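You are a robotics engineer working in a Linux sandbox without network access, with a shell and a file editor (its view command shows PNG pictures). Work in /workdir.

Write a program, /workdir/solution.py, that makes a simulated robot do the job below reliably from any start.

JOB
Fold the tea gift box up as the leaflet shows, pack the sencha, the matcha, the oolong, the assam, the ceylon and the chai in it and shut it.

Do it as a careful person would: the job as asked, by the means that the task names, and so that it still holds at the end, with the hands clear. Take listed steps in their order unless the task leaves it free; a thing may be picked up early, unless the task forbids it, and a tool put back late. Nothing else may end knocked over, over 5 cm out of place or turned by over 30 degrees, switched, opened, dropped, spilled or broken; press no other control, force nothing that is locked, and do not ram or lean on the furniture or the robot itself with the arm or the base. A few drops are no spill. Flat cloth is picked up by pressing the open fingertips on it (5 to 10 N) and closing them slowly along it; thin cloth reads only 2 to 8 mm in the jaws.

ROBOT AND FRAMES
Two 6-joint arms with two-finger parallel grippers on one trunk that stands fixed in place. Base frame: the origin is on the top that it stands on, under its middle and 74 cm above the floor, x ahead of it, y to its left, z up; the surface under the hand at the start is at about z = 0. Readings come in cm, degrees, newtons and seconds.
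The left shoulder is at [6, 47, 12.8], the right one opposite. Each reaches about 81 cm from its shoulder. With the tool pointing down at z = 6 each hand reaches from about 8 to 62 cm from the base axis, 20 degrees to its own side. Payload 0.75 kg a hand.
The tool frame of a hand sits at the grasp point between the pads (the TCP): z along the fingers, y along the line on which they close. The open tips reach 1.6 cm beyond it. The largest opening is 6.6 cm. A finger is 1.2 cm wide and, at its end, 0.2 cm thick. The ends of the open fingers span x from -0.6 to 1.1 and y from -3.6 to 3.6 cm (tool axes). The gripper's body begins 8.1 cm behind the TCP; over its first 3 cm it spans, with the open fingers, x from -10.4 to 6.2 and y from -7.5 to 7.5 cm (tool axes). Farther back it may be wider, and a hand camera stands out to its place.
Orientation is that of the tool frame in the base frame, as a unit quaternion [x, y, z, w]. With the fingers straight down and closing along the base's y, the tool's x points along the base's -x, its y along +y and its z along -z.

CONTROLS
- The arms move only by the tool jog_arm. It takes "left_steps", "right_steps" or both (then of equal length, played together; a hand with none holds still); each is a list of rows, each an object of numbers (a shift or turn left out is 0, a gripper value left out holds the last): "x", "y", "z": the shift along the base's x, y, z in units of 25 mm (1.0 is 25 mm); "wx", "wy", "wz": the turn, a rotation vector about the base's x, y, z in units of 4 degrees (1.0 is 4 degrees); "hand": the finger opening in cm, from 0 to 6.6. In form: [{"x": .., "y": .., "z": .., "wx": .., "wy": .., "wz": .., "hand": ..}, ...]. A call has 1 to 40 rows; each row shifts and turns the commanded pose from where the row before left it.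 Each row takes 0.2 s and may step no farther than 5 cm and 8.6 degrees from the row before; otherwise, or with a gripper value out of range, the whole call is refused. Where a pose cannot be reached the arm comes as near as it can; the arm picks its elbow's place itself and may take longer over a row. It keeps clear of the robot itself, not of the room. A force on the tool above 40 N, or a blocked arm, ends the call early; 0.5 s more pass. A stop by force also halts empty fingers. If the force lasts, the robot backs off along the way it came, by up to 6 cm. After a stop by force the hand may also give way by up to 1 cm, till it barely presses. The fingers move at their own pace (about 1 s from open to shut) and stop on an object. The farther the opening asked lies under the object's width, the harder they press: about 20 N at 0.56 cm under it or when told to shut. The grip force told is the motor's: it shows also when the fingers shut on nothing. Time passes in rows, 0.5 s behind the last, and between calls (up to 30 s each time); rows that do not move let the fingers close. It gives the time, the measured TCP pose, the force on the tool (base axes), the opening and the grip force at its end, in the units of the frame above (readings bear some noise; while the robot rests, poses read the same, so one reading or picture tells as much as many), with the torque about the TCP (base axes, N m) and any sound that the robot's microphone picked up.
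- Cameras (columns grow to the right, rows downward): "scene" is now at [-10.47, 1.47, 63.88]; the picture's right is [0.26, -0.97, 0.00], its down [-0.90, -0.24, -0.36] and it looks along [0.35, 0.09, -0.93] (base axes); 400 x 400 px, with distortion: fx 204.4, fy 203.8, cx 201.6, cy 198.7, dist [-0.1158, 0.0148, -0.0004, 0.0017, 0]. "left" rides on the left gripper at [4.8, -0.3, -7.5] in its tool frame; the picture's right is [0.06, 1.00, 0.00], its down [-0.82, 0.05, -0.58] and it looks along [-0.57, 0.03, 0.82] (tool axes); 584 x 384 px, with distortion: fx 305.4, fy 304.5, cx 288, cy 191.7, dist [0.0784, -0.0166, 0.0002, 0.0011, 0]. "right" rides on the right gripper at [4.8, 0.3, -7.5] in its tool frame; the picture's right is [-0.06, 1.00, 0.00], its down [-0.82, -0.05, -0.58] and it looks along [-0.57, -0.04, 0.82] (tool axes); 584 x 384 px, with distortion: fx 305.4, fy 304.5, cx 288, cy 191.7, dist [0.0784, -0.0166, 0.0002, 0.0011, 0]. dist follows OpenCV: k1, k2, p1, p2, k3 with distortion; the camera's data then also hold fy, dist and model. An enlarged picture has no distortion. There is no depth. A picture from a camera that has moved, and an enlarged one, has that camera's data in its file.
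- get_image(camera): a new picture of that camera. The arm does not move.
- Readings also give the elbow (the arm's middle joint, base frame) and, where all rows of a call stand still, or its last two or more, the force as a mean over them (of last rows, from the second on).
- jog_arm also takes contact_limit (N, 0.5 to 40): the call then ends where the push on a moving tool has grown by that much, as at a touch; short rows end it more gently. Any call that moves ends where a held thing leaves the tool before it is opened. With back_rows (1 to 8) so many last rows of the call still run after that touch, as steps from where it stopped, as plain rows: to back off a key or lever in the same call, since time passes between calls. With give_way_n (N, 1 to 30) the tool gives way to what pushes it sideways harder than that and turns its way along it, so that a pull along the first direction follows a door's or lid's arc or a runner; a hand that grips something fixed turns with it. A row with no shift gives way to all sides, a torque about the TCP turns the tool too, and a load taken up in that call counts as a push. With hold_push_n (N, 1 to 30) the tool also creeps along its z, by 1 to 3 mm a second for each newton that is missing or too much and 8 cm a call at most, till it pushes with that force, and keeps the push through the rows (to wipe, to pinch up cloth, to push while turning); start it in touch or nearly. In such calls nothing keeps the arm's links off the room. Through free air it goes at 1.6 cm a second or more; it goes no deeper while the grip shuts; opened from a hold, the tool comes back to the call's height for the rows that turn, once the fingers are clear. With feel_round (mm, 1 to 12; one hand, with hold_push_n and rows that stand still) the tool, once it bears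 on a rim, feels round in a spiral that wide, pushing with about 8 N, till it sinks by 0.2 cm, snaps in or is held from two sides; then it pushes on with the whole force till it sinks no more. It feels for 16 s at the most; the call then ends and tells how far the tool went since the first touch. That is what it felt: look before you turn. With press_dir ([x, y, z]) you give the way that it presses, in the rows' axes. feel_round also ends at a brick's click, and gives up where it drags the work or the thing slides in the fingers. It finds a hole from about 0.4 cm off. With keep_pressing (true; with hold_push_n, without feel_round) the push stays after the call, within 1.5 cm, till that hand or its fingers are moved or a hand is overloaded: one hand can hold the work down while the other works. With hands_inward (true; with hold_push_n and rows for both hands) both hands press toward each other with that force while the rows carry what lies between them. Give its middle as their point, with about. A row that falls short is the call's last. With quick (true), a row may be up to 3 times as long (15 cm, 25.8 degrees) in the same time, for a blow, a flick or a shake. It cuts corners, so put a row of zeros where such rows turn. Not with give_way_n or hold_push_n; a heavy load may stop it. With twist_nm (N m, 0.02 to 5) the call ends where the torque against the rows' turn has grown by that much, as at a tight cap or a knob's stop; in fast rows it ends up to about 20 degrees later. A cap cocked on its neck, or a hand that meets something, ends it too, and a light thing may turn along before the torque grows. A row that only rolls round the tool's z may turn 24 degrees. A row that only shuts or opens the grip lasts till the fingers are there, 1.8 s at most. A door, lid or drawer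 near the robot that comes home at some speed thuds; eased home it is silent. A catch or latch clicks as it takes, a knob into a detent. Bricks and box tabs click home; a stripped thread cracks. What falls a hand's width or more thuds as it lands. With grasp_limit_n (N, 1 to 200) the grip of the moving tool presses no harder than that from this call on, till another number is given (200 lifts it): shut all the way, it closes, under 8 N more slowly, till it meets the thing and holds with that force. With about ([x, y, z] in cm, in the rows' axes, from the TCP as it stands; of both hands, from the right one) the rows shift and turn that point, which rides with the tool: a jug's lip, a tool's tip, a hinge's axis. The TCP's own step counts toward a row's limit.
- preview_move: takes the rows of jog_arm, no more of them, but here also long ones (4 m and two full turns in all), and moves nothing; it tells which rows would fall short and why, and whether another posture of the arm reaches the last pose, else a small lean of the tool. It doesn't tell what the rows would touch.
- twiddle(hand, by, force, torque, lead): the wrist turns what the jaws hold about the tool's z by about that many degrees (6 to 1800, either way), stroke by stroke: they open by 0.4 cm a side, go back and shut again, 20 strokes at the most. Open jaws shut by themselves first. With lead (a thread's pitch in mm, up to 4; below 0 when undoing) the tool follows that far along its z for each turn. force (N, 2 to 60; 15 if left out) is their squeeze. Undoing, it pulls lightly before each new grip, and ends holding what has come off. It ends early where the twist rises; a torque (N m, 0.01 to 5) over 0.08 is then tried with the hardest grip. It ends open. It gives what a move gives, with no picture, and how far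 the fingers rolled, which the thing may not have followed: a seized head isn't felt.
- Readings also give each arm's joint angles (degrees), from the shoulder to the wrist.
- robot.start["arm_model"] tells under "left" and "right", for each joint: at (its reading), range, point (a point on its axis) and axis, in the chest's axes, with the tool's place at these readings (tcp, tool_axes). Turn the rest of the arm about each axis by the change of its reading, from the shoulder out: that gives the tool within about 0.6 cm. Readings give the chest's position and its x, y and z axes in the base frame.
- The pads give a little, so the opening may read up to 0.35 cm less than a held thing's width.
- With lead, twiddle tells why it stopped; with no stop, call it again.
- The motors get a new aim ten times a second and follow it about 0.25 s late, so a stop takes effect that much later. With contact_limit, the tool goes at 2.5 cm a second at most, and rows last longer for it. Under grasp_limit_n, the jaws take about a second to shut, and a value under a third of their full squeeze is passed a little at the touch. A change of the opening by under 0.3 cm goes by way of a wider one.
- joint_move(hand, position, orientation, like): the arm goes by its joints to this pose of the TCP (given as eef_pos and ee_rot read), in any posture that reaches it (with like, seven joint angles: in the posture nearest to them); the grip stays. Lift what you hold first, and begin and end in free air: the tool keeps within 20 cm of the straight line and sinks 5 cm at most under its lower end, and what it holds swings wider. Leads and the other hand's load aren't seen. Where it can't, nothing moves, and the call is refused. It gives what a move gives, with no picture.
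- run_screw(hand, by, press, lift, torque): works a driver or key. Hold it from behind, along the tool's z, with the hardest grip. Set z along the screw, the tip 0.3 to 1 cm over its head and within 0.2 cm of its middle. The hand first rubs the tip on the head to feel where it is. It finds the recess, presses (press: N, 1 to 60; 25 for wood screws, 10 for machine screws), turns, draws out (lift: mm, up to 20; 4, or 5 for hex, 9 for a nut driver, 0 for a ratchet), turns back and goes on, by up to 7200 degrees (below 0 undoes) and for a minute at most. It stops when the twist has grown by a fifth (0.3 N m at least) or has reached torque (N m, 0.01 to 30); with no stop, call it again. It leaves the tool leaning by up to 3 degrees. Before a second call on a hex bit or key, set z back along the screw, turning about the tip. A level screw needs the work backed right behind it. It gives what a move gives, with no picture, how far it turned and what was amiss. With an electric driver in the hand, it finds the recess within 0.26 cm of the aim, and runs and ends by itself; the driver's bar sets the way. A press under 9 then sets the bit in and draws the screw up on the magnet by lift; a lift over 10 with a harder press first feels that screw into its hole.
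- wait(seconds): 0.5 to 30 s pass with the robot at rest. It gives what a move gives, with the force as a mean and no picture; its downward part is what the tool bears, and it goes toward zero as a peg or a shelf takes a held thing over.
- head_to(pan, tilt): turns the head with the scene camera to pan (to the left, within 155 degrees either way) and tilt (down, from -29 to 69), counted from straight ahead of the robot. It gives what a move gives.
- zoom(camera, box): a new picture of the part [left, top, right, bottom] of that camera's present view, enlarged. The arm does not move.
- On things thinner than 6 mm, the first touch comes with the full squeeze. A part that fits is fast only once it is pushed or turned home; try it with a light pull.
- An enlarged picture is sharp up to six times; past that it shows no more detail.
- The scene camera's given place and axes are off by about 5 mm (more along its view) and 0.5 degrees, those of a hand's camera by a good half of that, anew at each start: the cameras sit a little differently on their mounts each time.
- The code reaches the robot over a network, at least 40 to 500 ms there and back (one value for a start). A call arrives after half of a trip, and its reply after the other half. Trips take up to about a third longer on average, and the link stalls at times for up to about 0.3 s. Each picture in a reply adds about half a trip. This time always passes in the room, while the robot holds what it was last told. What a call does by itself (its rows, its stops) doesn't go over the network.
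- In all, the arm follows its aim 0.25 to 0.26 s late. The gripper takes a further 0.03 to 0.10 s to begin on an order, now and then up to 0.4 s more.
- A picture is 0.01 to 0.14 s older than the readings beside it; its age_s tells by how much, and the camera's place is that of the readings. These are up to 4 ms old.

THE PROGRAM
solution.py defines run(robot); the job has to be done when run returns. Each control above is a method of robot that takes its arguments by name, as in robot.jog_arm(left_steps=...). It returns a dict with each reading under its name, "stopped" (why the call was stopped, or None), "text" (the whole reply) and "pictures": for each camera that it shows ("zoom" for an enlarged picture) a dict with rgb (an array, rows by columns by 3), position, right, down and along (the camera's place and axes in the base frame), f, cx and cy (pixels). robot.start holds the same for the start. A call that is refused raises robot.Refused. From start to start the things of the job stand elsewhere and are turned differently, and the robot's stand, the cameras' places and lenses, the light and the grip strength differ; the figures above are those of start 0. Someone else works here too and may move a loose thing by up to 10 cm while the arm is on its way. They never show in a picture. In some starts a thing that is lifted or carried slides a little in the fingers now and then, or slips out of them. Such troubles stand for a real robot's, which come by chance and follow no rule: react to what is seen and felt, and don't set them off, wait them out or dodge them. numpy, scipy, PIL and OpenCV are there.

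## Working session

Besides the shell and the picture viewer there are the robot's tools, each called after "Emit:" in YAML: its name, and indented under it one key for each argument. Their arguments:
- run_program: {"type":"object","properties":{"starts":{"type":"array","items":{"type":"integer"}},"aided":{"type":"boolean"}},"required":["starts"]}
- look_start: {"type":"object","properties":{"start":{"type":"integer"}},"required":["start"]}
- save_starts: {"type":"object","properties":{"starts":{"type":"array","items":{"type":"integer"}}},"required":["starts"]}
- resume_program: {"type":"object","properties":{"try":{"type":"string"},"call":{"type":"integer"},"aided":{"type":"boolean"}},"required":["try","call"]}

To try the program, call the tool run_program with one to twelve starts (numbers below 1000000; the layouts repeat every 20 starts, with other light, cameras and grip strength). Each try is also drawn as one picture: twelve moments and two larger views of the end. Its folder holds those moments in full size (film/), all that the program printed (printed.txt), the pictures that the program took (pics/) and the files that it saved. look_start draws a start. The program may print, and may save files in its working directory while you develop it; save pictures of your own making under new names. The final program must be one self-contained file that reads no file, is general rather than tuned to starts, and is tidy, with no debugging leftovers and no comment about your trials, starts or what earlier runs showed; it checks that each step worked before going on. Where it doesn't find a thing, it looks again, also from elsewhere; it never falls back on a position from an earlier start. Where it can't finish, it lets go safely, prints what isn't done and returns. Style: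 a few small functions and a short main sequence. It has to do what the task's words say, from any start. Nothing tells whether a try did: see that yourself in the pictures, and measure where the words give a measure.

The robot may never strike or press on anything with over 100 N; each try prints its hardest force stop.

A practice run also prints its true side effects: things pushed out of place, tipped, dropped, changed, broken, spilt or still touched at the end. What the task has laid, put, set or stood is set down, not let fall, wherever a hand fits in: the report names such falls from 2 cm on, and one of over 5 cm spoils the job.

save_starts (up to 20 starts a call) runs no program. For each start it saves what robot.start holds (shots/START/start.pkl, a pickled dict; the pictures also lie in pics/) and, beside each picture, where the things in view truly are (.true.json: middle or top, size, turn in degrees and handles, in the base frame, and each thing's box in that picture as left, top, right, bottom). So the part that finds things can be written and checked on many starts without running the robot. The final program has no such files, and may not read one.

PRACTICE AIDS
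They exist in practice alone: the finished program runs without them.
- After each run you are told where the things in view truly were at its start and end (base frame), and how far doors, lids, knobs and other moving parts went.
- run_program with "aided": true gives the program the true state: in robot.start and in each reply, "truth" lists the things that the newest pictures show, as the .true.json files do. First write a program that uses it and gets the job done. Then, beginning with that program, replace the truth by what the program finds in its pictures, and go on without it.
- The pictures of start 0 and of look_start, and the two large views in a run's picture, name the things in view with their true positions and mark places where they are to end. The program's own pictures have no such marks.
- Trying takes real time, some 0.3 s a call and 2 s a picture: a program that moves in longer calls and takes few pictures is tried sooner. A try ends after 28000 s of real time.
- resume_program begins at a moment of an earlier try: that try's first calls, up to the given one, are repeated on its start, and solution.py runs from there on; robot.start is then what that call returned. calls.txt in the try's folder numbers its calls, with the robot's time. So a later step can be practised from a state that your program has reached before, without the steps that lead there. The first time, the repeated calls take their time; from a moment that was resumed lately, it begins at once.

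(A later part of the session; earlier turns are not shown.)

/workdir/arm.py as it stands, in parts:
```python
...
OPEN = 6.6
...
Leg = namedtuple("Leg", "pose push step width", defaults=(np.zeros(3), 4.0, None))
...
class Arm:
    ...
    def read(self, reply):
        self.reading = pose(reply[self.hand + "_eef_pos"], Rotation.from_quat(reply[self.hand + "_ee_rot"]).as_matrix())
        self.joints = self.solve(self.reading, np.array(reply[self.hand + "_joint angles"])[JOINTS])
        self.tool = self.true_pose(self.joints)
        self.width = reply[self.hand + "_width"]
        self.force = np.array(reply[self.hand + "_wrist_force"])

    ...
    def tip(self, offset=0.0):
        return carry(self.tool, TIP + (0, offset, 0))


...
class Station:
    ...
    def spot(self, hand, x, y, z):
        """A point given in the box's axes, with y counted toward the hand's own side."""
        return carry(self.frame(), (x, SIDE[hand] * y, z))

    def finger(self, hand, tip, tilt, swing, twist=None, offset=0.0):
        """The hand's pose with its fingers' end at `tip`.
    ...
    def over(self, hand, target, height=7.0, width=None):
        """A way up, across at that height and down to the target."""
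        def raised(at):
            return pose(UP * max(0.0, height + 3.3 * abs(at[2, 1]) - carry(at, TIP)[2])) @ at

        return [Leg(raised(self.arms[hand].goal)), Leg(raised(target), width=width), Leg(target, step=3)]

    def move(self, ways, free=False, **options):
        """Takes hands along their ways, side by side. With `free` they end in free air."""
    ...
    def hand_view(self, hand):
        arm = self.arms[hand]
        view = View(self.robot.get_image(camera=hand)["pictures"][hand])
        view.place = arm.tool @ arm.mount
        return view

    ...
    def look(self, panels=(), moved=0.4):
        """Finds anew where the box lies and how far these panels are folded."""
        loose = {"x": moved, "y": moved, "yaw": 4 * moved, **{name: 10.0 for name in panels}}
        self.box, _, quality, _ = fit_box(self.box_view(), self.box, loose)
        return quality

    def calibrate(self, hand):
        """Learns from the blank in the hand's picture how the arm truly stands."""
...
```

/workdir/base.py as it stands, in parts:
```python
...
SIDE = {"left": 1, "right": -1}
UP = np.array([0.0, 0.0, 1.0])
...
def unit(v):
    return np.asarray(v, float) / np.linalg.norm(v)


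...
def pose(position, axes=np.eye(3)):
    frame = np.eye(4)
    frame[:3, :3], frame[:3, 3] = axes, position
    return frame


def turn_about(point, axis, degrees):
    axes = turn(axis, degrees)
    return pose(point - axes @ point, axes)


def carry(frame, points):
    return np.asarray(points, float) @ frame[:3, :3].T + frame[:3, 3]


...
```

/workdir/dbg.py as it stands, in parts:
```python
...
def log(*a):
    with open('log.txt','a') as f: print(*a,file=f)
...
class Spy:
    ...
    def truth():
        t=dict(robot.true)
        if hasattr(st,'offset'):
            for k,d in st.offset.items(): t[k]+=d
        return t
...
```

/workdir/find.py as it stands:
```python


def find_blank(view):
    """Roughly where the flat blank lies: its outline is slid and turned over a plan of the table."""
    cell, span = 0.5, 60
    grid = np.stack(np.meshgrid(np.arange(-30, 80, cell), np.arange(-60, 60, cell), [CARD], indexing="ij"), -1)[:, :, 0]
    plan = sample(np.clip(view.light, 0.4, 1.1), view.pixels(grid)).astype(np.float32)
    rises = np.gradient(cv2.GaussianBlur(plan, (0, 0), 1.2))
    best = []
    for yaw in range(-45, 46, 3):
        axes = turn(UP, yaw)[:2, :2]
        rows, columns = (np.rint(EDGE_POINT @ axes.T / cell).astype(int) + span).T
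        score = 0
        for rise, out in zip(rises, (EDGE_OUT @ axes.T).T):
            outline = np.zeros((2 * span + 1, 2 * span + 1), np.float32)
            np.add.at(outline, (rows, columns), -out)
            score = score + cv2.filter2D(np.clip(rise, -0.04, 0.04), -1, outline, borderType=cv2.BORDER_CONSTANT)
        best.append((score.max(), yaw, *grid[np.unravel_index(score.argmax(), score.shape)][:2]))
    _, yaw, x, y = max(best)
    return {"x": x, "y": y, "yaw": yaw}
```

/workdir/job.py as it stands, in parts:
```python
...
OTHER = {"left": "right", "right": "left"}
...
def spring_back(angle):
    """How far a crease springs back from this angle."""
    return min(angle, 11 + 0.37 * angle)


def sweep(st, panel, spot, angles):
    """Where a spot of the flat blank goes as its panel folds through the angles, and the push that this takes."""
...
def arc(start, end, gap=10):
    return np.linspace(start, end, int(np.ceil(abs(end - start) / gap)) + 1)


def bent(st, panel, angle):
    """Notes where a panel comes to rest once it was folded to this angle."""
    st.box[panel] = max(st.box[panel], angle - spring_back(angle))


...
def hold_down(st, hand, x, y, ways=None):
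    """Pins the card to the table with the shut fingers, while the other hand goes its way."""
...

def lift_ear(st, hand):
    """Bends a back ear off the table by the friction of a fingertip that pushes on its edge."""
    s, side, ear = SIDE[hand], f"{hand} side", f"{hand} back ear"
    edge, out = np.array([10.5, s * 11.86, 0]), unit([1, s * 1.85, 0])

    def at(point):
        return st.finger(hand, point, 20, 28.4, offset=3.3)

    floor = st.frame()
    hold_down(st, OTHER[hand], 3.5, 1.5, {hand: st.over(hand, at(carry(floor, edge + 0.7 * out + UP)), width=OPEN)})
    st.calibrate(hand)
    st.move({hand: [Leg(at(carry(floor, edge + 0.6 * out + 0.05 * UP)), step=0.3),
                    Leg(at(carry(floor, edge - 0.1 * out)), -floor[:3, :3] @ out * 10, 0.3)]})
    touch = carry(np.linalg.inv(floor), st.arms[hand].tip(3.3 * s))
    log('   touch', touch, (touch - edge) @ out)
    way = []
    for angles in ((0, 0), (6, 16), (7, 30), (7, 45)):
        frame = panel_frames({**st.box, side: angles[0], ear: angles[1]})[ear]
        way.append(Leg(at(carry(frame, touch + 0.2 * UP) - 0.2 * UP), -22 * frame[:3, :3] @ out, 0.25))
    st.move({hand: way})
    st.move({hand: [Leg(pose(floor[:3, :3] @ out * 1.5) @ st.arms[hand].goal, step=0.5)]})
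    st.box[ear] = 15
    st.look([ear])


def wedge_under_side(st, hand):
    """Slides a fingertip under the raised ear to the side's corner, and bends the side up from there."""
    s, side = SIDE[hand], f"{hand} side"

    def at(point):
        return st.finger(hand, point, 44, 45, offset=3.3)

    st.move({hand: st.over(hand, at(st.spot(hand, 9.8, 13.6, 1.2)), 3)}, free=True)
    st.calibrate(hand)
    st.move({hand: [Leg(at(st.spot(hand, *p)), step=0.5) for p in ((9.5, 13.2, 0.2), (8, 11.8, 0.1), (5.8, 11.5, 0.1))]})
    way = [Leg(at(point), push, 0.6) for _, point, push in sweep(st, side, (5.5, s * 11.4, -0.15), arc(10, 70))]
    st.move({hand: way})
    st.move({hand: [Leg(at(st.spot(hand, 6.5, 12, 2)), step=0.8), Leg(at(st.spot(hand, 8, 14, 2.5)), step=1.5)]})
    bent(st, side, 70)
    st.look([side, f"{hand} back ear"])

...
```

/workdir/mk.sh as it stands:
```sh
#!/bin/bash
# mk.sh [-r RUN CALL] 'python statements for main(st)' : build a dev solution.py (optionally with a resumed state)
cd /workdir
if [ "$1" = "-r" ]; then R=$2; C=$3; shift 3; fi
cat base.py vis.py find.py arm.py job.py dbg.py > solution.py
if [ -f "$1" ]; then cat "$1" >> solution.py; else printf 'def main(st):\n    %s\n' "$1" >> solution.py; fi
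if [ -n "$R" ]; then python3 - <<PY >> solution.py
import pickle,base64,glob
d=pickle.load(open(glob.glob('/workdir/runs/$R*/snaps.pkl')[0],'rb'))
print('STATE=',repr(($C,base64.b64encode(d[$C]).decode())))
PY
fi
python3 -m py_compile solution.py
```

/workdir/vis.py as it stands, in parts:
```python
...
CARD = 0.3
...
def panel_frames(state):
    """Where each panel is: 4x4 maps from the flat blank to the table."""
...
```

Emit:
run_program:
  starts: [1,4,17]
  aided: true

```text
start 1: the program ran to its end; ended at 29 s after 15 calls; force stops 0; side effects: tea box is still touched; tea box right back ear is still touched; picture: runs/039_start1/film.png
truly, at the start (base frame, cm): tea gift box middle [16.7, 9.0, 0.2], turned -87.0 degrees; sencha middle [6.4, 29.3, 1.0], turned -135.0 degrees; tea gift box inside top [16.9, 9.0, 0.3], turned -87.0 degrees; matcha middle [4.8, -11.7, 1.0], turned -106.0 degrees; oolong middle [15.0, 28.7, 1.0], turned -110.0 degrees; assam middle [11.3, -13.6, 1.0], turned -99.0 degrees; ceylon middle [24.8, 28.7, 1.0], turned -88.0 degrees; chai middle [21.3, -14.9, 1.0], turned -101.0 degrees; orange t-shirt middle [41.0, 52.3, 2.2], its own corners (two of the hem, then the upper outer ends) [[38.7, 57.3, 0.3], [41.6, 51.9, 0.2], [34.8, 49.1, 0.1], [52.5, 56.7, 0.2]], the middle of its top edge [44.5, 47.8, 0.2], 22% lying open; tea gift box left lid wing middle [33.8, 19.3, 0.2], turned to 0.0 degrees (shut 90.0, open 0.0); tea gift box left back ear middle [25.0, 19.9, 0.2], turned to 0.0 degrees (shut 90.0, open 0.0); tea gift box left side middle [16.1, 19.4, 0.2], turned to -0.0 degrees (shut 90.0, open 0.0); tea gift box lid middle [34.0, 9.9, 0.2], turned to 0.0 degrees (shut 90.0, open 0.0); box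 leaflet middle [52.8, 10.9, 13.4], turned -87.0 degrees; tea gift box lid flap middle [41.9, 10.4, 0.2], turned to -0.1 degrees (shut 90.0, open 0.0); tea gift box back wall middle [25.6, 9.5, 0.2], turned to 0.0 degrees (shut 90.0, open 0.0)
truly, at the end (base frame, cm): tea gift box middle [16.7, 9.0, 0.2], turned -87.0 degrees; sencha middle [6.4, 29.3, 1.0], turned -135.0 degrees; tea gift box inside top [16.9, 9.0, 0.3], turned -87.0 degrees; matcha middle [4.8, -11.7, 1.0], turned -106.0 degrees; oolong middle [15.0, 28.7, 1.0], turned -110.0 degrees; assam middle [11.3, -13.6, 1.0], turned -99.0 degrees; ceylon middle [24.8, 28.7, 1.0], turned -88.0 degrees; chai middle [21.3, -14.9, 1.0], turned -101.0 degrees; tea gift box right back ear middle [26.1, -0.9, 0.2], turned to 0.8 degrees (shut 90.0, open 0.0); tea gift box back wall middle [25.6, 9.5, 0.2], turned to 0.1 degrees (shut 90.0, open 0.0); tea gift box right lid wing middle [34.8, 0.6, 0.2], turned to -0.0 degrees (shut 90.0, open 0.0); tea gift box left side middle [16.1, 19.4, 0.2], turned to 0.1 degrees (shut 90.0, open 0.0); tea gift box left back ear middle [25.0, 19.9, 0.2], turned to 0.1 degrees (shut 90.0, open 0.0); tea gift box right side middle [17.2, -1.4, 0.2], turned to 0.2 degrees (shut 90.0, open 0.0); tea gift box lid middle [34.0, 9.9, 0.2], turned to -0.1 degrees (shut 90.0, open 0.0); tea gift box front wall middle [7.8, 8.6, 0.2], turned to 0.0 degrees (shut 90.0, open 0.0)
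truly, parts that move: tea gift box left lid wing turns from 90 (shut) to 0 (open) degrees: 0 at the start, 0 to 0 on the way, 0 at the end; tea gift box left back ear turns from 90 (shut) to 0 (open) degrees: 0 at the start, 0 to 0.1 on the way, 0.1 at the end; tea gift box left side turns from 90 (shut) to 0 (open) degrees: -0 at the start, -0 to 0.1 on the way, 0.1 at the end; tea gift box lid turns from 90 (shut) to 0 (open) degrees: 0 at the start, -0.1 to 0 on the way, -0.1 at the end; tea gift box lid flap turns from 90 (shut) to 0 (open) degrees: -0.1 at the start, -0.1 to -0.1 on the way, -0.1 at the end; tea gift box back wall turns from 90 (shut) to 0 (open) degrees: 0 at the start, 0 to 0.1 on the way, 0.1 at the end; tea gift box right side turns from 90 (shut) to 0 (open) degrees: -0 at the start, -0 to 0.2 on the way, 0.2 at the end; tea gift box left front ear turns from 90 (shut) to 0 (open) degrees: -0 at the start, -0 to -0 on the way, -0 at the end

start 4: the program ran to its end; ended at 48 s after 25 calls; force stops 1, the hardest at 46 N; side effects: tea box is still touched; tea box right side is still touched; picture: runs/039_start4/film.png
truly, at the start (base frame, cm): tea gift box middle [17.0, 12.6, 0.2], turned -99.0 degrees; sencha middle [3.3, 30.6, 1.0], turned -120.0 degrees; tea gift box inside top [17.2, 12.6, 0.3], turned -99.0 degrees; matcha middle [4.3, -11.2, 1.0], turned -93.0 degrees; oolong middle [14.0, 30.2, 1.0], turned -107.0 degrees; assam middle [11.0, -11.3, 1.0], turned -81.0 degrees; ceylon middle [22.3, 29.3, 1.0], turned -107.0 degrees; chai middle [19.3, -9.5, 1.0], turned -67.0 degrees; orange t-shirt middle [41.0, 52.3, 2.2], its own corners (two of the hem, then the upper outer ends) [[38.7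, 57.3, 0.3], [41.6, 51.9, 0.2], [34.8, 49.1, 0.1], [52.5, 56.7, 0.2]], the middle of its top edge [44.5, 47.8, 0.2], 22% lying open; tea gift box left lid wing middle [35.9, 19.1, 0.2], turned to 0.0 degrees (shut 90.0, open 0.0); tea gift box left back ear middle [27.4, 21.5, 0.2], turned to 0.0 degrees (shut 90.0, open 0.0); tea gift box left side middle [18.7, 22.9, 0.2], turned to -0.0 degrees (shut 90.0, open 0.0); box leaflet middle [52.7, 6.8, 13.4], turned -99.0 degrees; tea gift box lid middle [34.1, 9.8, 0.2], turned to 0.0 degrees (shut 90.0, open 0.0); tea gift box back wall middle [25.8, 11.2, 0.2], turned to 0.0 degrees (shut 90.0, open 0.0); tea gift box lid flap middle [42.0, 8.6, 0.2], turned to -0.1 degrees (shut 90.0, open 0.0)
truly, at the end (base frame, cm): tea gift box middle [17.0, 13.1, 0.2], turned -100.0 degrees; sencha middle [3.3, 30.6, 1.0], turned -120.0 degrees; tea gift box inside top [17.1, 13.1, 0.3], turned -100.0 degrees; matcha middle [4.3, -11.2, 1.0], turned -93.0 degrees; oolong middle [14.0, 30.2, 1.0], turned -107.0 degrees; assam middle [11.0, -11.3, 1.0], turned -81.0 degrees; ceylon middle [22.3, 29.3, 1.0], turned -107.0 degrees; chai middle [19.3, -9.5, 1.0], turned -67.0 degrees; tea gift box right side middle [15.6, 5.2, 2.4], turned to 93.1 degrees (shut 90.0, open 0.0); tea gift box right back ear middle [23.9, 5.6, 2.3], turned to 45.5 degrees (shut 90.0, open 0.0); tea gift box left side middle [18.7, 23.4, 0.2], turned to 0.2 degrees (shut 90.0, open 0.0); tea gift box back wall middle [25.8, 11.6, 0.2], turned to -0.0 degrees (shut 90.0, open 0.0); tea gift box front wall middle [8.2, 14.6, 0.2], turned to 0.4 degrees (shut 90.0, open 0.0); tea gift box right front ear middle [6.5, 6.8, 2.4], turned to -0.0 degrees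 (shut 90.0, open 0.0); tea gift box left back ear middle [27.5, 21.8, 0.2], turned to 0.3 degrees (shut 90.0, open 0.0); tea gift box wall top middle [5.6, 15.1, 0.2], turned to 0.0 degrees (shut 90.0, open 0.0)
truly, parts that move: tea gift box left lid wing turns from 90 (shut) to 0 (open) degrees: 0 at the start, 0 to 0 on the way, 0 at the end; tea gift box left back ear turns from 90 (shut) to 0 (open) degrees: 0 at the start, 0 to 0.3 on the way, 0.3 at the end; tea gift box left side turns from 90 (shut) to 0 (open) degrees: -0 at the start, -0 to 0.2 on the way, 0.2 at the end; tea gift box lid turns from 90 (shut) to 0 (open) degrees: 0 at the start, -0.4 to 0 on the way, -0.4 at the end; tea gift box back wall turns from 90 (shut) to 0 (open) degrees: 0 at the start, 0 to 0.4 on the way, -0 at the end; tea gift box lid flap turns from 90 (shut) to 0 (open) degrees: -0.1 at the start, -0.1 to -0.1 on the way, -0.1 at the end; tea gift box right side turns from 90 (shut) to 0 (open) degrees: -0 at the start, -0 to 93.2 on the way, 93.1 at the end; tea gift box right front ear turns from 90 (shut) to 0 (open) degrees: -0 at the start, -0 to -0 on the way, -0 at the end

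start 17: the program ran to its end; ended at 47 s after 27 calls; force stops 0; side effects: tea box is still touched; picture: runs/039_start17/film.png
truly, at the start (base frame, cm): tea gift box middle [17.0, 3.1, 0.2], turned -85.0 degrees; sencha middle [6.6, 30.2, 1.0], turned -122.0 degrees; tea gift box inside top [17.2, 3.2, 0.3], turned -85.0 degrees; matcha middle [3.5, -13.8, 1.0], turned -93.0 degrees; oolong middle [15.3, 30.8, 1.0], turned -103.0 degrees; assam middle [10.5, -14.8, 1.0], turned -95.0 degrees; ceylon middle [22.1, 26.4, 1.0], turned -85.0 degrees; chai middle [19.9, -14.0, 1.0], turned -94.0 degrees; tea gift box right lid wing middle [35.3, -4.8, 0.2], turned to 0.0 degrees (shut 90.0, open 0.0); tea gift box lid middle [34.3, 4.6, 0.2], turned to 0.0 degrees (shut 90.0, open 0.0); tea gift box right back ear middle [26.7, -6.5, 0.2], turned to 0.0 degrees (shut 90.0, open 0.0); box leaflet middle [53.1, 6.1, 13.4], turned -85.0 degrees; tea gift box lid flap middle [42.2, 5.2, 0.2], turned to -0.1 degrees (shut 90.0, open 0.0); tea gift box back wall middle [25.9, 3.9, 0.2], turned to 0.0 degrees (shut 90.0, open 0.0); tea gift box left lid wing middle [33.8, 13.9, 0.2], turned to 0.0 degrees (shut 90.0, open 0.0); tea gift box right side middle [17.9, -7.2, 0.2], turned to -0.0 degrees (shut 90.0, open 0.0)
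truly, at the end (base frame, cm): tea gift box middle [16.8, 3.7, 0.1], turned -87.0 degrees; sencha middle [6.6, 30.2, 1.0], turned -122.0 degrees; tea gift box inside top [17.0, 3.7, 0.3], turned -87.0 degrees; matcha middle [3.5, -13.8, 1.0], turned -93.0 degrees; oolong middle [15.3, 30.8, 1.0], turned -103.0 degrees; assam middle [10.5, -14.8, 1.0], turned -95.0 degrees; ceylon middle [22.1, 26.4, 1.0], turned -85.0 degrees; chai middle [19.9, -14.0, 1.0], turned -94.0 degrees; tea gift box right side middle [17.3, -5.1, 2.3], turned to 72.3 degrees (shut 90.0, open 0.0); tea gift box back wall middle [25.7, 4.3, 0.2], turned to 1.0 degrees (shut 90.0, open 0.0); tea gift box left side middle [16.2, 14.1, 0.2], turned to 1.1 degrees (shut 90.0, open 0.0); tea gift box front wall middle [7.9, 3.2, 0.2], turned to 0.7 degrees (shut 90.0, open 0.0); tea gift box right back ear middle [26.2, -4.6, 2.3], turned to -2.0 degrees (shut 90.0, open 0.0); tea gift box left back ear middle [25.0, 14.6, 0.2], turned to 0.8 degrees (shut 90.0, open 0.0); tea gift box right front ear middle [8.2, -5.9, 2.2], turned to -5.3 degrees (shut 90.0, open 0.0); tea gift box wall top middle [5.3, 3.0, 0.2], turned to 1.1 degrees (shut 90.0, open 0.0)
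truly, parts that move: tea gift box right lid wing turns from 90 (shut) to 0 (open) degrees: 0 at the start, 0 to 0 on the way, -0 at the end; tea gift box lid turns from 90 (shut) to 0 (open) degrees: 0 at the start, -0.2 to 0 on the way, -0.2 at the end; tea gift box right back ear turns from 90 (shut) to 0 (open) degrees: 0 at the start, -16.2 to 41.5 on the way, -2 at the end; tea gift box lid flap turns from 90 (shut) to 0 (open) degrees: -0.1 at the start, -0.1 to -0.1 on the way, -0.1 at the end; tea gift box back wall turns from 90 (shut) to 0 (open) degrees: 0 at the start, 0 to 1 on the way, 1 at the end; tea gift box left lid wing turns from 90 (shut) to 0 (open) degrees: 0 at the start, 0 to 0 on the way, 0 at the end; tea gift box right side turns from 90 (shut) to 0 (open) degrees: -0 at the start, -0 to 143.3 on the way, 72.3 at the end; tea gift box left side turns from 90 (shut) to 0 (open) degrees: -0 at the start, -0 to 1.1 on the way, 1.1 at the end
```

```bash
cd /workdir && for d in runs/039*; do echo $d; cat $d/log.txt; done
```

```text
runs/039_start1
#1 4s  l -3.0,17.8,14.5 e -0.0,-0.2,0.5 F 1,-3,3 | r -2.9,-18.0,14.3 e 0.1,-0.0,0.3 F -2,-6,-2 | x=16.7 y=9.0 yaw=3
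#3 7s  l -5.8,10.9,10.2 e 0.2,-0.1,0.2 F -0,4,-1 | r -6.0,-11.0,10.1 e 0.0,-0.0,0.1 F -2,-6,-2 | 
#4 cal left (275, 274) shift 0.9,-0.3,-0.5,0.8,-0.1,0.1 stray 0.0,-0.0,-0.0,0.0,0.0,-0.0
#5 cal right (274, 273) shift 1.1,-0.3,-0.1,-0.8,-1.6,1.6 stray 0.0,0.0,-0.0,-0.0,-0.0,0.0
#6 12s  l -3.9,11.1,6.1 e 0.1,0.1,0.1 F 0,-1,3 | r -3.8,-10.8,6.0 e 0.2,0.2,0.0 F -3,-6,0 | 
#7 cal left (315, 314) shift -0.1,-0.1,0.2,-0.4,0.4,0.1 stray -0.0,-0.0,0.1,-0.2,0.1,0.0
#8 cal right (256, 284) shift -0.3,-0.0,0.1,-0.8,0.5,0.8 stray -0.1,-0.0,0.0,-0.2,0.3,0.3
#9 18s  l -2.8,11.1,5.3 e 0.2,0.1,0.3 F 4,-5,-1 | r -3.0,-10.9,5.0 e 0.0,0.1,-0.0 F 3,6,-2 | 
#10 cal left (284, 287) shift 0.1,-0.1,0.1,-0.1,0.0,0.2 stray 0.0,-0.0,0.0,0.1,-0.0,0.1
#11 cal right (289, 292) shift -0.2,-0.2,-0.1,-0.2,0.7,0.3 stray -0.1,-0.1,-0.0,0.1,0.6,0.1
#12 24s  l 3.2,1.5,0.2 e -0.3,-0.0,-0.1 F 1,2,27 | r 9.5,-9.8,2.0 e 0.2,-0.1,-0.1 F 2,0,2 | 
#13 cal right (98, 115) shift -0.1,-0.2,-0.1,-0.0,0.5,0.1 stray -0.1,-0.0,-0.0,0.0,0.4,0.1
#14 27s  r 8.9,-9.1,1.1 e -0.1,-0.1,-0.0 F -1,-18,1 | 
   touch [ 10.32 -11.86   0.01] -0.08431506320586668
  STOP stopped in row 5 (right hand): the arm was blocked (hand on something outside); the commanded pose is now the measured one
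#15 29s  r 8.8,-9.2,1.2 e 0.0,0.0,0.0 F 0,-0,2 | 
FAILURE a move was stopped
runs/039_start17
#1 3s  l -3.1,17.9,14.2 e -0.1,-0.1,0.2 F 1,-1,3 | r -3.2,-18.0,15.1 e -0.2,0.0,1.1 F 3,5,1 | x=17.0 y=3.1 yaw=5
#3 5s  l -5.7,11.0,10.1 e 0.3,-0.0,0.1 F 1,4,0 | r -5.9,-11.0,10.8 e 0.1,0.0,0.8 F -1,-5,0 | 
#4 cal left (341, 340) shift 0.0,-0.7,-0.1,-1.1,-1.9,-2.4 stray 0.0,0.0,-0.0,-0.1,-0.0,0.0
#5 cal right (275, 276) shift 0.8,-0.6,0.1,-1.3,4.0,-1.4 stray 0.0,-0.0,-0.0,-0.1,0.2,-0.0
#6 9s  l -4.0,11.1,5.9 e 0.0,0.1,-0.1 F -1,1,0 | r -4.1,-11.1,6.4 e -0.1,-0.1,0.4 F -0,-1,2 | 
#7 cal left (294, 305) shift -0.1,-0.0,0.1,-0.1,0.1,-0.2 stray -0.0,-0.0,0.0,-0.1,-0.0,-0.1
#8 cal right (268, 289) shift -0.2,-0.0,0.1,-0.4,0.3,0.4 stray -0.1,-0.0,0.0,-0.1,0.2,0.2
#9 13s  l -2.9,10.9,5.3 e 0.1,-0.1,0.3 F 3,-6,-2 | r -3.0,-11.1,5.3 e 0.0,-0.1,0.3 F 3,6,-2 | 
#10 cal left (292, 293) shift -0.0,0.1,0.0,-0.1,-0.2,-0.0 stray -0.0,0.0,0.0,-0.1,-0.1,-0.0
#11 cal right (295, 295) shift -0.2,-0.1,0.0,0.1,0.6,0.4 stray -0.1,-0.1,0.0,0.2,0.4,0.2
#12 18s  l 3.3,1.5,0.4 e -0.2,0.0,0.1 F -0,1,26 | r 9.3,-9.8,2.1 e -0.1,-0.0,0.0 F 1,1,2 | 
#13 cal right (88, 98) shift -0.1,-0.1,-0.0,-0.1,0.5,0.0 stray -0.1,-0.0,-0.0,-0.0,0.4,0.0
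#14 20s  r 9.1,-9.1,1.2 e 0.1,-0.0,0.1 F 0,-16,2 | 
   touch [ 10.51 -11.8    0.03] -0.049448658135036544
#15 24s  r 2.7,-6.5,3.9 e -5.0,2.2,-0.7 F 3,6,-1 | RBE=8
#16 26s  r 8.2,-10.2,4.2 e -0.2,-0.2,-0.3 F 4,5,-3 | 
#17 look (302, 322)  | off RBE=6 | unseen 
#18 29s  r 8.0,-12.0,3.6 e -0.1,-0.1,0.1 F 1,0,2 | 
#19 cal right (163, 196) shift -0.1,-0.1,-0.1,-0.5,0.1,0.2 stray -0.1,-0.0,-0.1,-0.1,0.1,0.1
#20 33s  r 5.3,-10.3,2.4 e 1.1,-0.5,-0.0 F 9,2,-1 | RBE=23 RS=4
#21 35s  r 4.7,-7.6,5.7 e 0.9,0.2,0.3 F 2,-7,-4 | RBE=42 RS=69
#22 36s  r 6.2,-12.4,4.6 e -0.2,-0.1,-0.2 F 4,5,-3 | RBE=18 RS=32
#23 look (327, 364)  | off RBE=-2 | unseen 
#24 41s  l -0.2,1.5,0.4 e -0.2,-0.0,0.1 F 2,-1,27 | r -0.1,-13.5,1.8 e -0.1,-0.1,0.2 F 0,-0,2 | x=16.8 y=3.5 yaw=4
#25 45s  r -0.4,-5.3,1.8 e -0.4,-0.1,-0.2 F -4,-15,21 | y=3.7 yaw=3 RS=143 RBE=-16 RFE=-15
#26 47s  r -0.0,-12.8,4.3 e -0.0,-0.0,0.0 F 3,4,-3 | RS=72 RBE=-2 RFE=-5
#27 look (284, 379)  | off yaw=1 RBE=15 RFE=5 | unseen 
runs/039_start4
#1 4s  l -3.1,17.6,14.8 e -0.1,-0.4,0.8 F 4,-2,2 | r -2.8,-17.7,14.5 e 0.2,0.3,0.5 F -0,-6,-1 | x=17.0 y=12.6 yaw=-9
#3 6s  l -5.8,10.9,10.5 e 0.2,-0.1,0.5 F -3,5,-1 | r -5.8,-10.9,10.0 e 0.2,0.1,-0.0 F 1,-6,-1 | 
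#4 cal left (295, 295) shift -0.3,-0.3,-0.5,1.2,-2.7,-1.2 stray -0.0,0.0,-0.0,0.1,-0.2,0.1
#5 cal right (363, 363) shift -1.4,0.9,-0.5,1.6,-2.5,2.8 stray 0.0,-0.0,-0.0,0.1,-0.1,-0.0
#6 10s  l -4.3,11.2,6.1 e -0.3,0.2,0.1 F -3,3,-1 | r -4.0,-11.1,6.1 e 0.0,-0.1,0.1 F -0,0,2 | 
#7 cal left (304, 316) shift -0.2,-0.1,0.1,0.3,0.2,-0.2 stray -0.0,-0.0,0.0,0.1,0.1,-0.1
#8 cal right (291, 298) shift -0.1,-0.1,0.0,-0.0,0.3,0.1 stray -0.1,-0.0,0.0,0.0,0.2,0.0
#9 14s  l -2.9,11.2,4.9 e 0.1,0.2,-0.1 F 1,1,3 | r -2.8,-11.1,4.9 e 0.2,-0.1,-0.1 F 1,7,-2 | 
#10 cal left (273, 283) shift 0.1,0.0,-0.0,0.1,0.1,0.3 stray 0.0,-0.0,-0.0,0.1,0.1,0.1
#11 cal right (275, 277) shift -0.0,-0.0,0.1,0.6,-0.3,-0.3 stray -0.0,-0.0,0.0,0.4,-0.1,-0.1
#12 19s  l 3.6,1.7,0.3 e 0.1,0.2,-0.0 F 0,2,30 | r 9.6,-10.0,2.1 e 0.2,-0.2,-0.0 F 1,1,3 | 
#13 cal right (80, 97) shift -0.0,-0.1,0.1,0.2,-0.1,-0.1 stray -0.0,-0.0,0.0,0.1,-0.1,-0.1
#14 22s  r 8.9,-9.1,1.2 e -0.1,-0.1,0.0 F 1,-21,2 | 
   touch [ 10.32 -11.86   0.03] -0.08987870676297288
#15 27s  r 3.2,-8.0,3.5 e -4.4,0.8,-0.9 F -0,-0,-3 | RBE=4
#16 28s  r 8.6,-10.4,3.9 e 0.2,-0.3,-0.5 F 3,9,-2 | 
#17 look (341, 355)  | off  | unseen 
#18 31s  r 8.5,-12.1,3.7 e 0.4,-0.1,0.2 F 1,1,3 | 
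#19 cal right (210, 228) shift -0.1,0.2,0.2,0.4,-0.1,0.2 stray -0.0,0.1,0.1,0.2,-0.2,0.1
#20 35s  r 7.6,-10.6,2.4 e 3.5,-0.8,-0.0 F 10,-8,6 | RBE=1
#21 38s  r 5.0,-6.9,7.6 e 1.2,0.9,2.2 F 1,-9,11 | RBE=83 RS=50
#22 39s  r 6.3,-12.5,4.4 e -0.0,-0.2,-0.4 F 2,6,-3 | RBE=46 RS=16
#23 look (294, 354)  | off RBE=-38 RS=-2 | unseen 
#24 44s  l 0.0,1.5,0.3 e 0.0,-0.0,0.0 F 0,-0,28 | r -0.2,-13.4,0.6 e -0.2,0.2,-0.0 F 1,1,2 | y=12.9 yaw=-10
  STOP stopped in row 15 (right hand): the force on the tool passed its limit at 46 N (the readings are from after the stop); the commanded pose is now the m
#25 48s  r -0.4,-7.5,3.6 e 0.0,0.0,0.0 F 1,2,5 | y=13.1 RS=93
FAILURE a move was stopped
```

```bash
cd /workdir && ls -l --time-style=full-iso runs/039*/calls.txt runs/039*/log.txt runs/039*/solution.py runs/006*/calls.txt runs/005*/calls.txt| cut -c24-; tail -qn1 runs/006*/calls.txt runs/005*/calls.txt; nproc; uptime
```

```text
t   482 1970-01-01 00:00:00.000000000 +0000 runs/005_start1/calls.txt
t   276 1970-01-01 00:00:00.000000000 +0000 runs/006_start1/calls.txt
t   278 1970-01-01 00:00:00.000000000 +0000 runs/006_start10/calls.txt
t   275 1970-01-01 00:00:00.000000000 +0000 runs/006_start18/calls.txt
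t   278 1970-01-01 00:00:00.000000000 +0000 runs/006_start5/calls.txt
t   267 1970-01-01 00:00:00.000000000 +0000 runs/039_start1/calls.txt
t  1439 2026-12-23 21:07:46.340327978 +0000 runs/039_start1/log.txt
t 37181 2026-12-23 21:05:13.000610390 +0000 runs/039_start1/solution.py
t   473 1970-01-01 00:00:00.000000000 +0000 runs/039_start17/calls.txt
t  2102 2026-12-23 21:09:43.268598252 +0000 runs/039_start17/log.txt
t 37181 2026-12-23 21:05:13.490791185 +0000 runs/039_start17/solution.py
t   443 1970-01-01 00:00:00.000000000 +0000 runs/039_start4/calls.txt
t  2116 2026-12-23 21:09:32.350104236 +0000 runs/039_start4/log.txt
t 37181 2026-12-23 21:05:13.606830168 +0000 runs/039_start4/solution.py
16 35.5 s wait
16 25.0 s wait
16 26.4 s wait
16 23.0 s wait
27 53.5 s zoom
2
 21:11:30 up  2:58,  0 users,  load average: 0.02, 0.11, 0.08
```

```bash
cd /workdir
python3 - <<'E'
s=open('job.py').read()
s=s.replace('11 + 0.37 * angle','10 + 0.34 * angle')
i=s.index('def lift_ear(')
s=s[:i]+'''def lift_ear(st, hand):
    """Bends a back ear off the table by the friction of a fingertip that pushes on its edge."""
    s, side, ear = SIDE[hand], f"{hand} side", f"{hand} back ear"
    edge, out = np.array([10.5, s * 11.86, 0]), unit([1, s * 1.85, 0])

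    def at(point):
        return st.finger(hand, point, 20, 28.4, offset=3.3)

    floor = st.frame()
    hold_down(st, OTHER[hand], 3.5, 1.5, {hand: st.over(hand, at(carry(floor, edge + 0.5 * out + UP)), width=OPEN)})
    st.calibrate(hand)
    st.move({hand: [Leg(at(carry(floor, edge + 0.45 * out + 0.05 * UP)), step=0.3),
                    Leg(at(carry(floor, edge - 0.1 * out)), -floor[:3, :3] @ out * 8, 0.3)]})
    touch = carry(np.linalg.inv(floor), st.arms[hand].tip(3.3 * s))
    log('   touch', touch, (touch - edge) @ out)
    way = []
    for angles in ((0, 0), (6, 16), (7, 30), (7, 42)):
        frame = panel_frames({**st.box, side: angles[0], ear: angles[1]})[ear]
        way.append(Leg(at(carry(frame, touch + 0.2 * UP) - 0.2 * UP), -23 * frame[:3, :3] @ out, 0.25))
    st.move({hand: way})
    st.move({hand: [Leg(pose(floor[:3, :3] @ out * 1.5) @ st.arms[hand].goal, step=0.5),
                    Leg(st.finger(hand, st.spot(hand, 11.2, 13.2, 1.5), 44, 45, offset=3.3))]}, free=True)
    st.box[ear] = 15
    st.look([ear])


def raise_panel(st, hand, panel, spot, start, most, tilt, swing):
    """Bends a panel up with the outer finger that lies under that spot, and draws the finger out."""
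    path = list(sweep(st, panel, spot, arc(start, most)))
    way = [Leg(st.finger(hand, point, tilt, swing, offset=3.3), push, 0.7) for _, point, push in path]
    back = [Leg(leg.pose, step=1.2) for leg, (angle, _, _) in zip(way, path) if angle > most / 3][::-1]
    out = pose(-3 * back[-1].pose[:3, 2] * (1, 1, 0.3)) @ back[-1].pose
    st.move({hand: way + way[-1:] * 4 + back + [Leg(out, step=1.5)]})
    bent(st, panel, most)


def wedge_under_side(st, hand):
    """Slides a fingertip under the raised ear to the side's corner, and bends the side up from there."""
    s, side = SIDE[hand], f"{hand} side"
    st.calibrate(hand)
    path = ((10.9, 12.9, 0.1), (9.4, 11.6, 0.05), (5.8, 11.5, 0.1))
    st.move({hand: [Leg(st.finger(hand, st.spot(hand, *p), 44, 45, offset=3.3), step=0.5) for p in path]})
    raise_panel(st, hand, side, (5.3, s * 11.4, -0.15), 10, 70, 44, 45)
    st.look([side, f"{hand} back ear"])


def crease_side(st, hand, most=148):
    """Presses a raised side well past the upright, so that it springs back to there."""
    s, side = SIDE[hand], f"{hand} side"
    path = list(sweep(st, side, (0, s * 11.65, -0.3), arc(st.box[side], most)))
    way = [Leg(st.finger(hand, point, np.interp(angle, (45, 100), (42, 25)), 40, 0), push, 0.6) for angle, point, push in path]
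    start = pose(st.frame()[:3, :3] @ (0, 2 * s, 0.8)) @ way[0].pose
    hold_down(st, OTHER[hand], 0, 1.5, {hand: st.over(hand, start, width=0)})
    st.move({hand: way + way[-1:] * 8})
    back = [Leg(leg.pose, step=1.2) for leg, (angle, _, _) in zip(way, path) if 65 < angle < most - 20][::-1]
    st.move({hand: back + [Leg(pose(st.frame()[:3, :3] @ (0, 3 * s, 1)) @ back[-1].pose)]})
    bent(st, side, most)
    st.look([side, f"{hand} back ear"])


def clear_of(st, hand):
    """The way of a hand to its waiting place beside the box."""
    return st.over(hand, st.finger(hand, st.spot(hand, 0, 18, 9), 15, 30))


def grip_side(st, hand, x, ways=None):
    """Pinches a standing side from above."""
    side = f"{hand} side"
    grip = st.finger(hand, carry(st.frame(side), (x, SIDE[hand] * 9.8, CARD / 2)), 90 - st.box[side], 0)
    way = st.over(hand, pose(-4 * grip[:3, 2]) @ grip, width=3.5) + [Leg(grip, step=1.2)]
    st.move({hand: way, **(ways or {})}, free=True)
    st.move({hand: [Leg(grip, width=0)] * 3})


def shift_box(st, hand, shift):
    """Slides the box along the table by the side that the hand holds."""
    st.move({hand: [Leg(pose(shift) @ st.arms[hand].goal, step=1)]})
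    st.box["x"] += shift[0]
    st.box["y"] += shift[1]
    st.look(moved=0.6)


def finger_under(st, hand, x, y, swing):
    """The other hand tips the box by the side that it holds, while a finger goes under the raised edge."""
    other = OTHER[hand]
    grip, crease = st.arms[other].goal, st.spot(other, 0, 8.15, 0)

    def tipped(angle):
        return turn_about(crease, st.frame()[:3, 0], SIDE[hand] * angle) @ grip

    under = st.finger(hand, st.spot(hand, x, y, 0.5), 45, swing, offset=3.3)
    before = pose(-3.5 * under[:3, 2] * (1, 1, 0.6)) @ under
    st.move({other: [Leg(tipped(a), step=1) for a in (6, 12, 18)], hand: st.over(hand, before, 4, OPEN)})
    st.hand_view(hand)
    st.move({hand: [Leg(under, step=0.8)]})
    down = tipped(8)
    st.move({other: [Leg(down)] * 2 + [Leg(down, width=3.5)] * 3 + [Leg(pose(4 * UP) @ down, step=2)]})


def raise_other_side(st, hand):
    other = OTHER[hand]
    grip_side(st, other, 3, {hand: clear_of(st, hand)})
    shift = st.frame()[:3, :3] @ (-1.8, 10 - st.box["y"], 0)
    shift_box(st, other, shift)
    finger_under(st, hand, 1.5, 11.0, 30)
    hold_down(st, other, 0, 1.5)
    raise_panel(st, hand, f"{hand} side", (1.5, SIDE[hand] * 11.3, -0.15), 20, 80, 45, 30)
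    st.look([f"{hand} side"])

'''
open('job.py','w').write(s)
E
./mk.sh 'get_ready(st); lift_ear(st,"left"); wedge_under_side(st,"left"); crease_side(st,"left"); raise_other_side(st,"right"); crease_side(st,"right")' && python3 fake.py 1 4 17 19 15 5
```

```text
start 1
time 103 []
start 4
time 104 []
start 17
  get_ready:575 right jump -32.7;
time 103 []
start 19
time 104 []
start 15
time 103 []
start 5
time 103 []
```

```bash
cd /workdir && python3 - <<'E'
s=open('job.py').read()
s=s.replace('''def raise_panel(st, hand, panel, spot, start, most, tilt, swing):
    """Bends a panel up with the outer finger that lies under that spot, and draws the finger out."""
    path = list(sweep(st, panel, spot, arc(start, most)))
    way = [Leg(st.finger(hand, point, tilt, swing, offset=3.3), push, 0.7) for _, point, push in path]
''','''def lower_finger(st, hand, swing, tilt=45):
    """Gives the poses of an open hand that leans so, by the place of its lower fingertip."""
    return lambda point: st.finger(hand, point, tilt, swing, offset=np.copysign(OPEN / 2, tilt))


def raise_panel(st, hand, at, panel, spot, start, most):
    """Bends a panel up with the finger that lies under that spot, and draws the finger out."""
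    path = list(sweep(st, panel, spot, arc(start, most)))
    way = [Leg(at(point), push, 0.7) for _, point, push in path]
''')
s=s.replace('''    st.move({hand: [Leg(st.finger(hand, st.spot(hand, *p), 44, 45, offset=3.3), step=0.5) for p in path]})
    raise_panel(st, hand, side, (5.3, s * 11.4, -0.15), 10, 70, 44, 45)
''','''    at = lower_finger(st, hand, 45)
    st.move({hand: [Leg(at(st.spot(hand, *point)), step=0.5) for point in path]})
    raise_panel(st, hand, at, side, (5.3, s * 11.4, -0.15), 10, 70)
''')
s=s.replace("Leg(st.finger(hand, st.spot(hand, 11.2, 13.2, 1.5), 44, 45, offset=3.3))","Leg(lower_finger(st, hand, 45)(st.spot(hand, 11.2, 13.2, 1.5)))")
i=s.index('def finger_under(')
s=s[:i]+'''def finger_under(st, hand, under, roll=18):
    """The other hand tips the box by the side that it holds, while a finger goes under the raised edge."""
    other = OTHER[hand]
    grip, crease = st.arms[other].goal, st.spot(other, 0, 8.15, 0)

    def tipped(angle):
        return turn_about(crease, st.frame()[:3, 0], SIDE[hand] * angle) @ grip

    before = pose(-3.5 * under[:3, 2] * (1, 1, 0.6)) @ under
    st.move({other: [Leg(tipped(a), step=1) for a in arc(0, roll, 6)], hand: st.over(hand, before, 6, OPEN)})
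    st.hand_view(hand)
    st.move({hand: [Leg(under, step=0.8)]})
    down = tipped(8)
    st.move({other: [Leg(down)] * 2 + [Leg(down, width=3.5)] * 3 + [Leg(pose(4 * UP) @ down, step=2)]})


def raise_other_side(st, hand):
    other = OTHER[hand]
    grip_side(st, other, 3, {hand: clear_of(st, hand)})
    shift = st.frame()[:3, :3] @ (-1.8, 10 - st.box["y"], 0)
    shift_box(st, other, shift)
    at = lower_finger(st, hand, 30)
    finger_under(st, hand, at(st.spot(hand, 1.5, 11, 0.5)))
    hold_down(st, other, 0, 1.5)
    raise_panel(st, hand, at, f"{hand} side", (1.5, SIDE[hand] * 11.3, -0.15), 20, 80)
    st.look([f"{hand} side"])


def fold_ear(st, hand, end, most=153):
    """The inner finger swings an ear in; then the jaws squeeze it toward its side, so that it stays square."""
    s, ear, ahead = SIDE[hand], f"{hand} {end} ear", 1 if end == "back" else -1

    def at(x, y, offset):
        return st.finger(hand, st.spot(hand, ahead * x, y, 3.0), 10, 90, 0, offset)

    def beside(angle):
        along, off = np.cos(np.radians(angle)), np.sin(np.radians(angle))
        return 6.3 + 3.3 * along + 1.0 * off, 8.15 - 3.3 * off + 0.7 * along

    way = [Leg(at(*beside(angle), -OPEN / 2), step=0.8) for angle in arc(max(st.box[ear], 0), 125, 15)]
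    start = at(*beside(max(st.box[ear], 0) - 25), -OPEN / 2)
    hold_down(st, OTHER[hand], -2 * ahead, 2, {hand: st.over(hand, start, 6, OPEN)})
    gap = 0.3 + 3.4 * np.tan(np.radians(180 - most))
    way += [Leg(at(3.5, 8.35, w / 2), step=0.8, width=w) for w in (4.2, 3.4, 2.7, gap)]
    apart = at(4.5, 8.9, 2.6)
    st.move({hand: way + way[-1:] * 9 + [Leg(apart, width=5.2)] * 2 + [Leg(pose(4 * UP) @ apart, step=2)]})
    bent(st, ear, most)
    st.look([ear, f"{hand} side"])


def raise_front(st):
    grip_side(st, "right", -1, {"left": clear_of(st, "left")})
    at = lower_finger(st, "left", 90, -45)
    finger_under(st, "left", at(st.spot("left", -14.8, 4.5, 0.4)), 24)
    hold_down(st, "right", 1, 2)
    raise_panel(st, "left", at, "front", (-14.8, 4.5, -0.15), 10, 85)
    st.look(["front", "inner"])


def roll_front(st):
    """One finger rolls the inner wall over the ears while the other backs the front wall; then they pinch."""
    def between_tips(outer, inner, **leg):
        (x, z), (dx, dz) = outer, np.subtract(inner, outer)
        width = np.hypot(dx, dz)
        tilt = -np.degrees(np.arctan2(dz, dx))
        return st.finger("left", st.spot("left", x, 3.5, z), tilt, 90, offset=-width / 2), width

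    def on_inner(front, roll, reach):
        frame = panel_frames({**st.box, "front": front, "rim": roll / 2, "inner": roll / 2})["inner"]
        return carry(np.linalg.inv(st.frame()) @ frame, (-11.8 - reach, 0, -0.1))[[0, 2]]

    way = []
    for front, roll in ((st.box["front"] - 22, 0), (st.box["front"], 0), (70, 5), (85, 15), (90, 35)):
        inner = on_inner(front, roll, 3.0)
        at, width = between_tips(inner - (3.1, 2.5), inner)
        way.append(Leg(at, step=0.8, width=width))
    start = way.pop(0)
    st.move({"left": st.over("left", start.pose, 6, start.width)})
    st.move({"left": way})
    for roll, height, reach in ((60, 4.2, 3), (75, 3.9, 3), (90, 3.6, 3), (105, 3.3, 3), (120, 3, 3.1), (135, 2.5, 3.2),
                                (150, 1.9, 3.4), (165, 1.2, 3.7), (180, 0.9, 3.8)):
        at, width = between_tips((-6.8, height), on_inner(90, roll, reach))
        down = -UP * 11 * np.sin(np.radians(roll))
        way = [Leg(at, down, 0.4, width - 0.4 * roll / 180)]
        st.move({"left": way})
    st.move({"left": [Leg(at, width=0)] * 6})
    st.hand_view("left")
    st.move({"left": [Leg(at, width=3)] * 3 + [Leg(pose(6 * UP) @ at, step=1.5)]})
    st.box.update(front=90, rim=90, inner=90)
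    st.look(["front", "inner"])

'''
open('job.py','w').write(s)
E
./mk.sh 'get_ready(st); lift_ear(st,"left"); wedge_under_side(st,"left"); crease_side(st,"left"); raise_other_side(st,"right"); crease_side(st,"right"); fold_ear(st,"right","front"); fold_ear(st,"left","front"); raise_front(st); roll_front(st)' && python3 fake.py 1 4 17 19 15 5
```

```text
start 1
  fold_ear:728 hands 1.9;
  hold_down:589<fold_ear:724 hands 0.9;
  fold_ear:728 hands 1.9;
  finger_under:692<raise_front:736 left pole 0.3;
  finger_under:694<raise_front:736 left pole 0.2;
  finger_under:696<raise_front:736 left pole 0.2;
  hold_down:589<raise_front:737 left pole 0.2;
  hold_down:592<raise_front:737 left pole 0.2;
  raise_panel:632<raise_front:738 left pole 0.1;
  roll_front:760 left pole -0.7;
  roll_front:761 left pole -0.9;
  roll_front:767 left pole 0.2;
  roll_front:767 left pole 1.1;
  roll_front:767 hands 1.7;
  roll_front:767 hands 1.6;
  roll_front:767 hands 1.3;
  roll_front:768 hands 1.3;
  roll_front:770 hands 1.3;
time 185 []
start 4
  hold_down:589<fold_ear:724 right pole 0.5;
  hold_down:592<fold_ear:724 right pole 0.5;
  fold_ear:728 right pole -0.4; hands 1.9;
  hold_down:589<fold_ear:724 hands 0.9;
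  fold_ear:728 hands 1.9;
  roll_front:767 hands 1.7;
  roll_front:767 hands 1.6;
  roll_front:767 hands 1.3;
  roll_front:768 hands 1.3;
  roll_front:770 hands 1.3;
time 185 []
start 17
  get_ready:575 right jump -32.7;
  fold_ear:728 hands 1.9;
  hold_down:589<fold_ear:724 hands 0.9;
  fold_ear:728 hands 1.9;
  finger_under:692<raise_front:736 left pole -0.4;
  finger_under:694<raise_front:736 left pole -0.5;
  finger_under:696<raise_front:736 left pole -0.5;
  hold_down:589<raise_front:737 left pole -0.5;
  hold_down:592<raise_front:737 left pole -0.5;
  raise_panel:632<raise_front:738 left pole -0.7;
  roll_front:760 left pole -1.4;
  roll_front:761 left pole -1.6;
  roll_front:767 left pole -0.2;
  roll_front:767 left pole 0.8;
  roll_front:767 hands 1.7;
  roll_front:767 hands 1.6;
  roll_front:767 hands 1.3;
  roll_front:768 hands 1.3;
  roll_front:770 hands 1.3;
time 185 []
start 19
  fold_ear:728 hands 1.9;
  hold_down:589<fold_ear:724 hands 0.9;
  fold_ear:728 hands 1.9;
  finger_under:692<raise_front:736 left pole 1.4;
  finger_under:694<raise_front:736 left pole 1.2;
  finger_under:696<raise_front:736 left pole 1.2;
  hold_down:589<raise_front:737 left pole 1.2;
  hold_down:592<raise_front:737 left pole 1.2;
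  raise_panel:632<raise_front:738 left pole 1.2;
  roll_front:760 left pole 0.4;
  roll_front:761 left pole 0.2;
  roll_front:767 left pole 0.9;
  roll_front:767 hands 1.7;
  roll_front:767 hands 1.6;
  roll_front:767 hands 1.3;
  roll_front:768 hands 1.3;
  roll_front:770 hands 1.3;
time 186 []
start 15
  fold_ear:728 hands 1.9;
  hold_down:589<fold_ear:724 hands 0.9;
  fold_ear:728 hands 1.9;
  finger_under:692<raise_front:736 left pole -1.8;
  finger_under:694<raise_front:736 left pole -1.9;
  finger_under:696<raise_front:736 left pole -1.7;
  hold_down:589<raise_front:737 left pole -1.7;
  hold_down:592<raise_front:737 left pole -1.7;
  raise_panel:632<raise_front:738 left pole -2.2;
  roll_front:760 left pole -1.8;
  roll_front:761 left pole -2.0;
  roll_front:767 left pole 0.1;
  roll_front:767 left pole 1.1;
  roll_front:767 hands 1.7;
  roll_front:767 hands 1.6;
  roll_front:767 hands 1.3;
  roll_front:768 hands 1.3;
  roll_front:770 hands 1.3;
time 185 []
start 5
  fold_ear:728 right pole 1.1; hands 1.9;
  hold_down:589<fold_ear:724 hands 0.9;
  fold_ear:728 hands 1.9;
  roll_front:760 left pole 1.3;
  roll_front:761 left pole 0.9;
  roll_front:767 left pole 1.1;
  roll_front:767 hands 1.7;
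  roll_front:767 hands 1.6;
  roll_front:767 hands 1.3;
  roll_front:768 hands 1.3;
  roll_front:770 hands 1.3;
time 185 []
```

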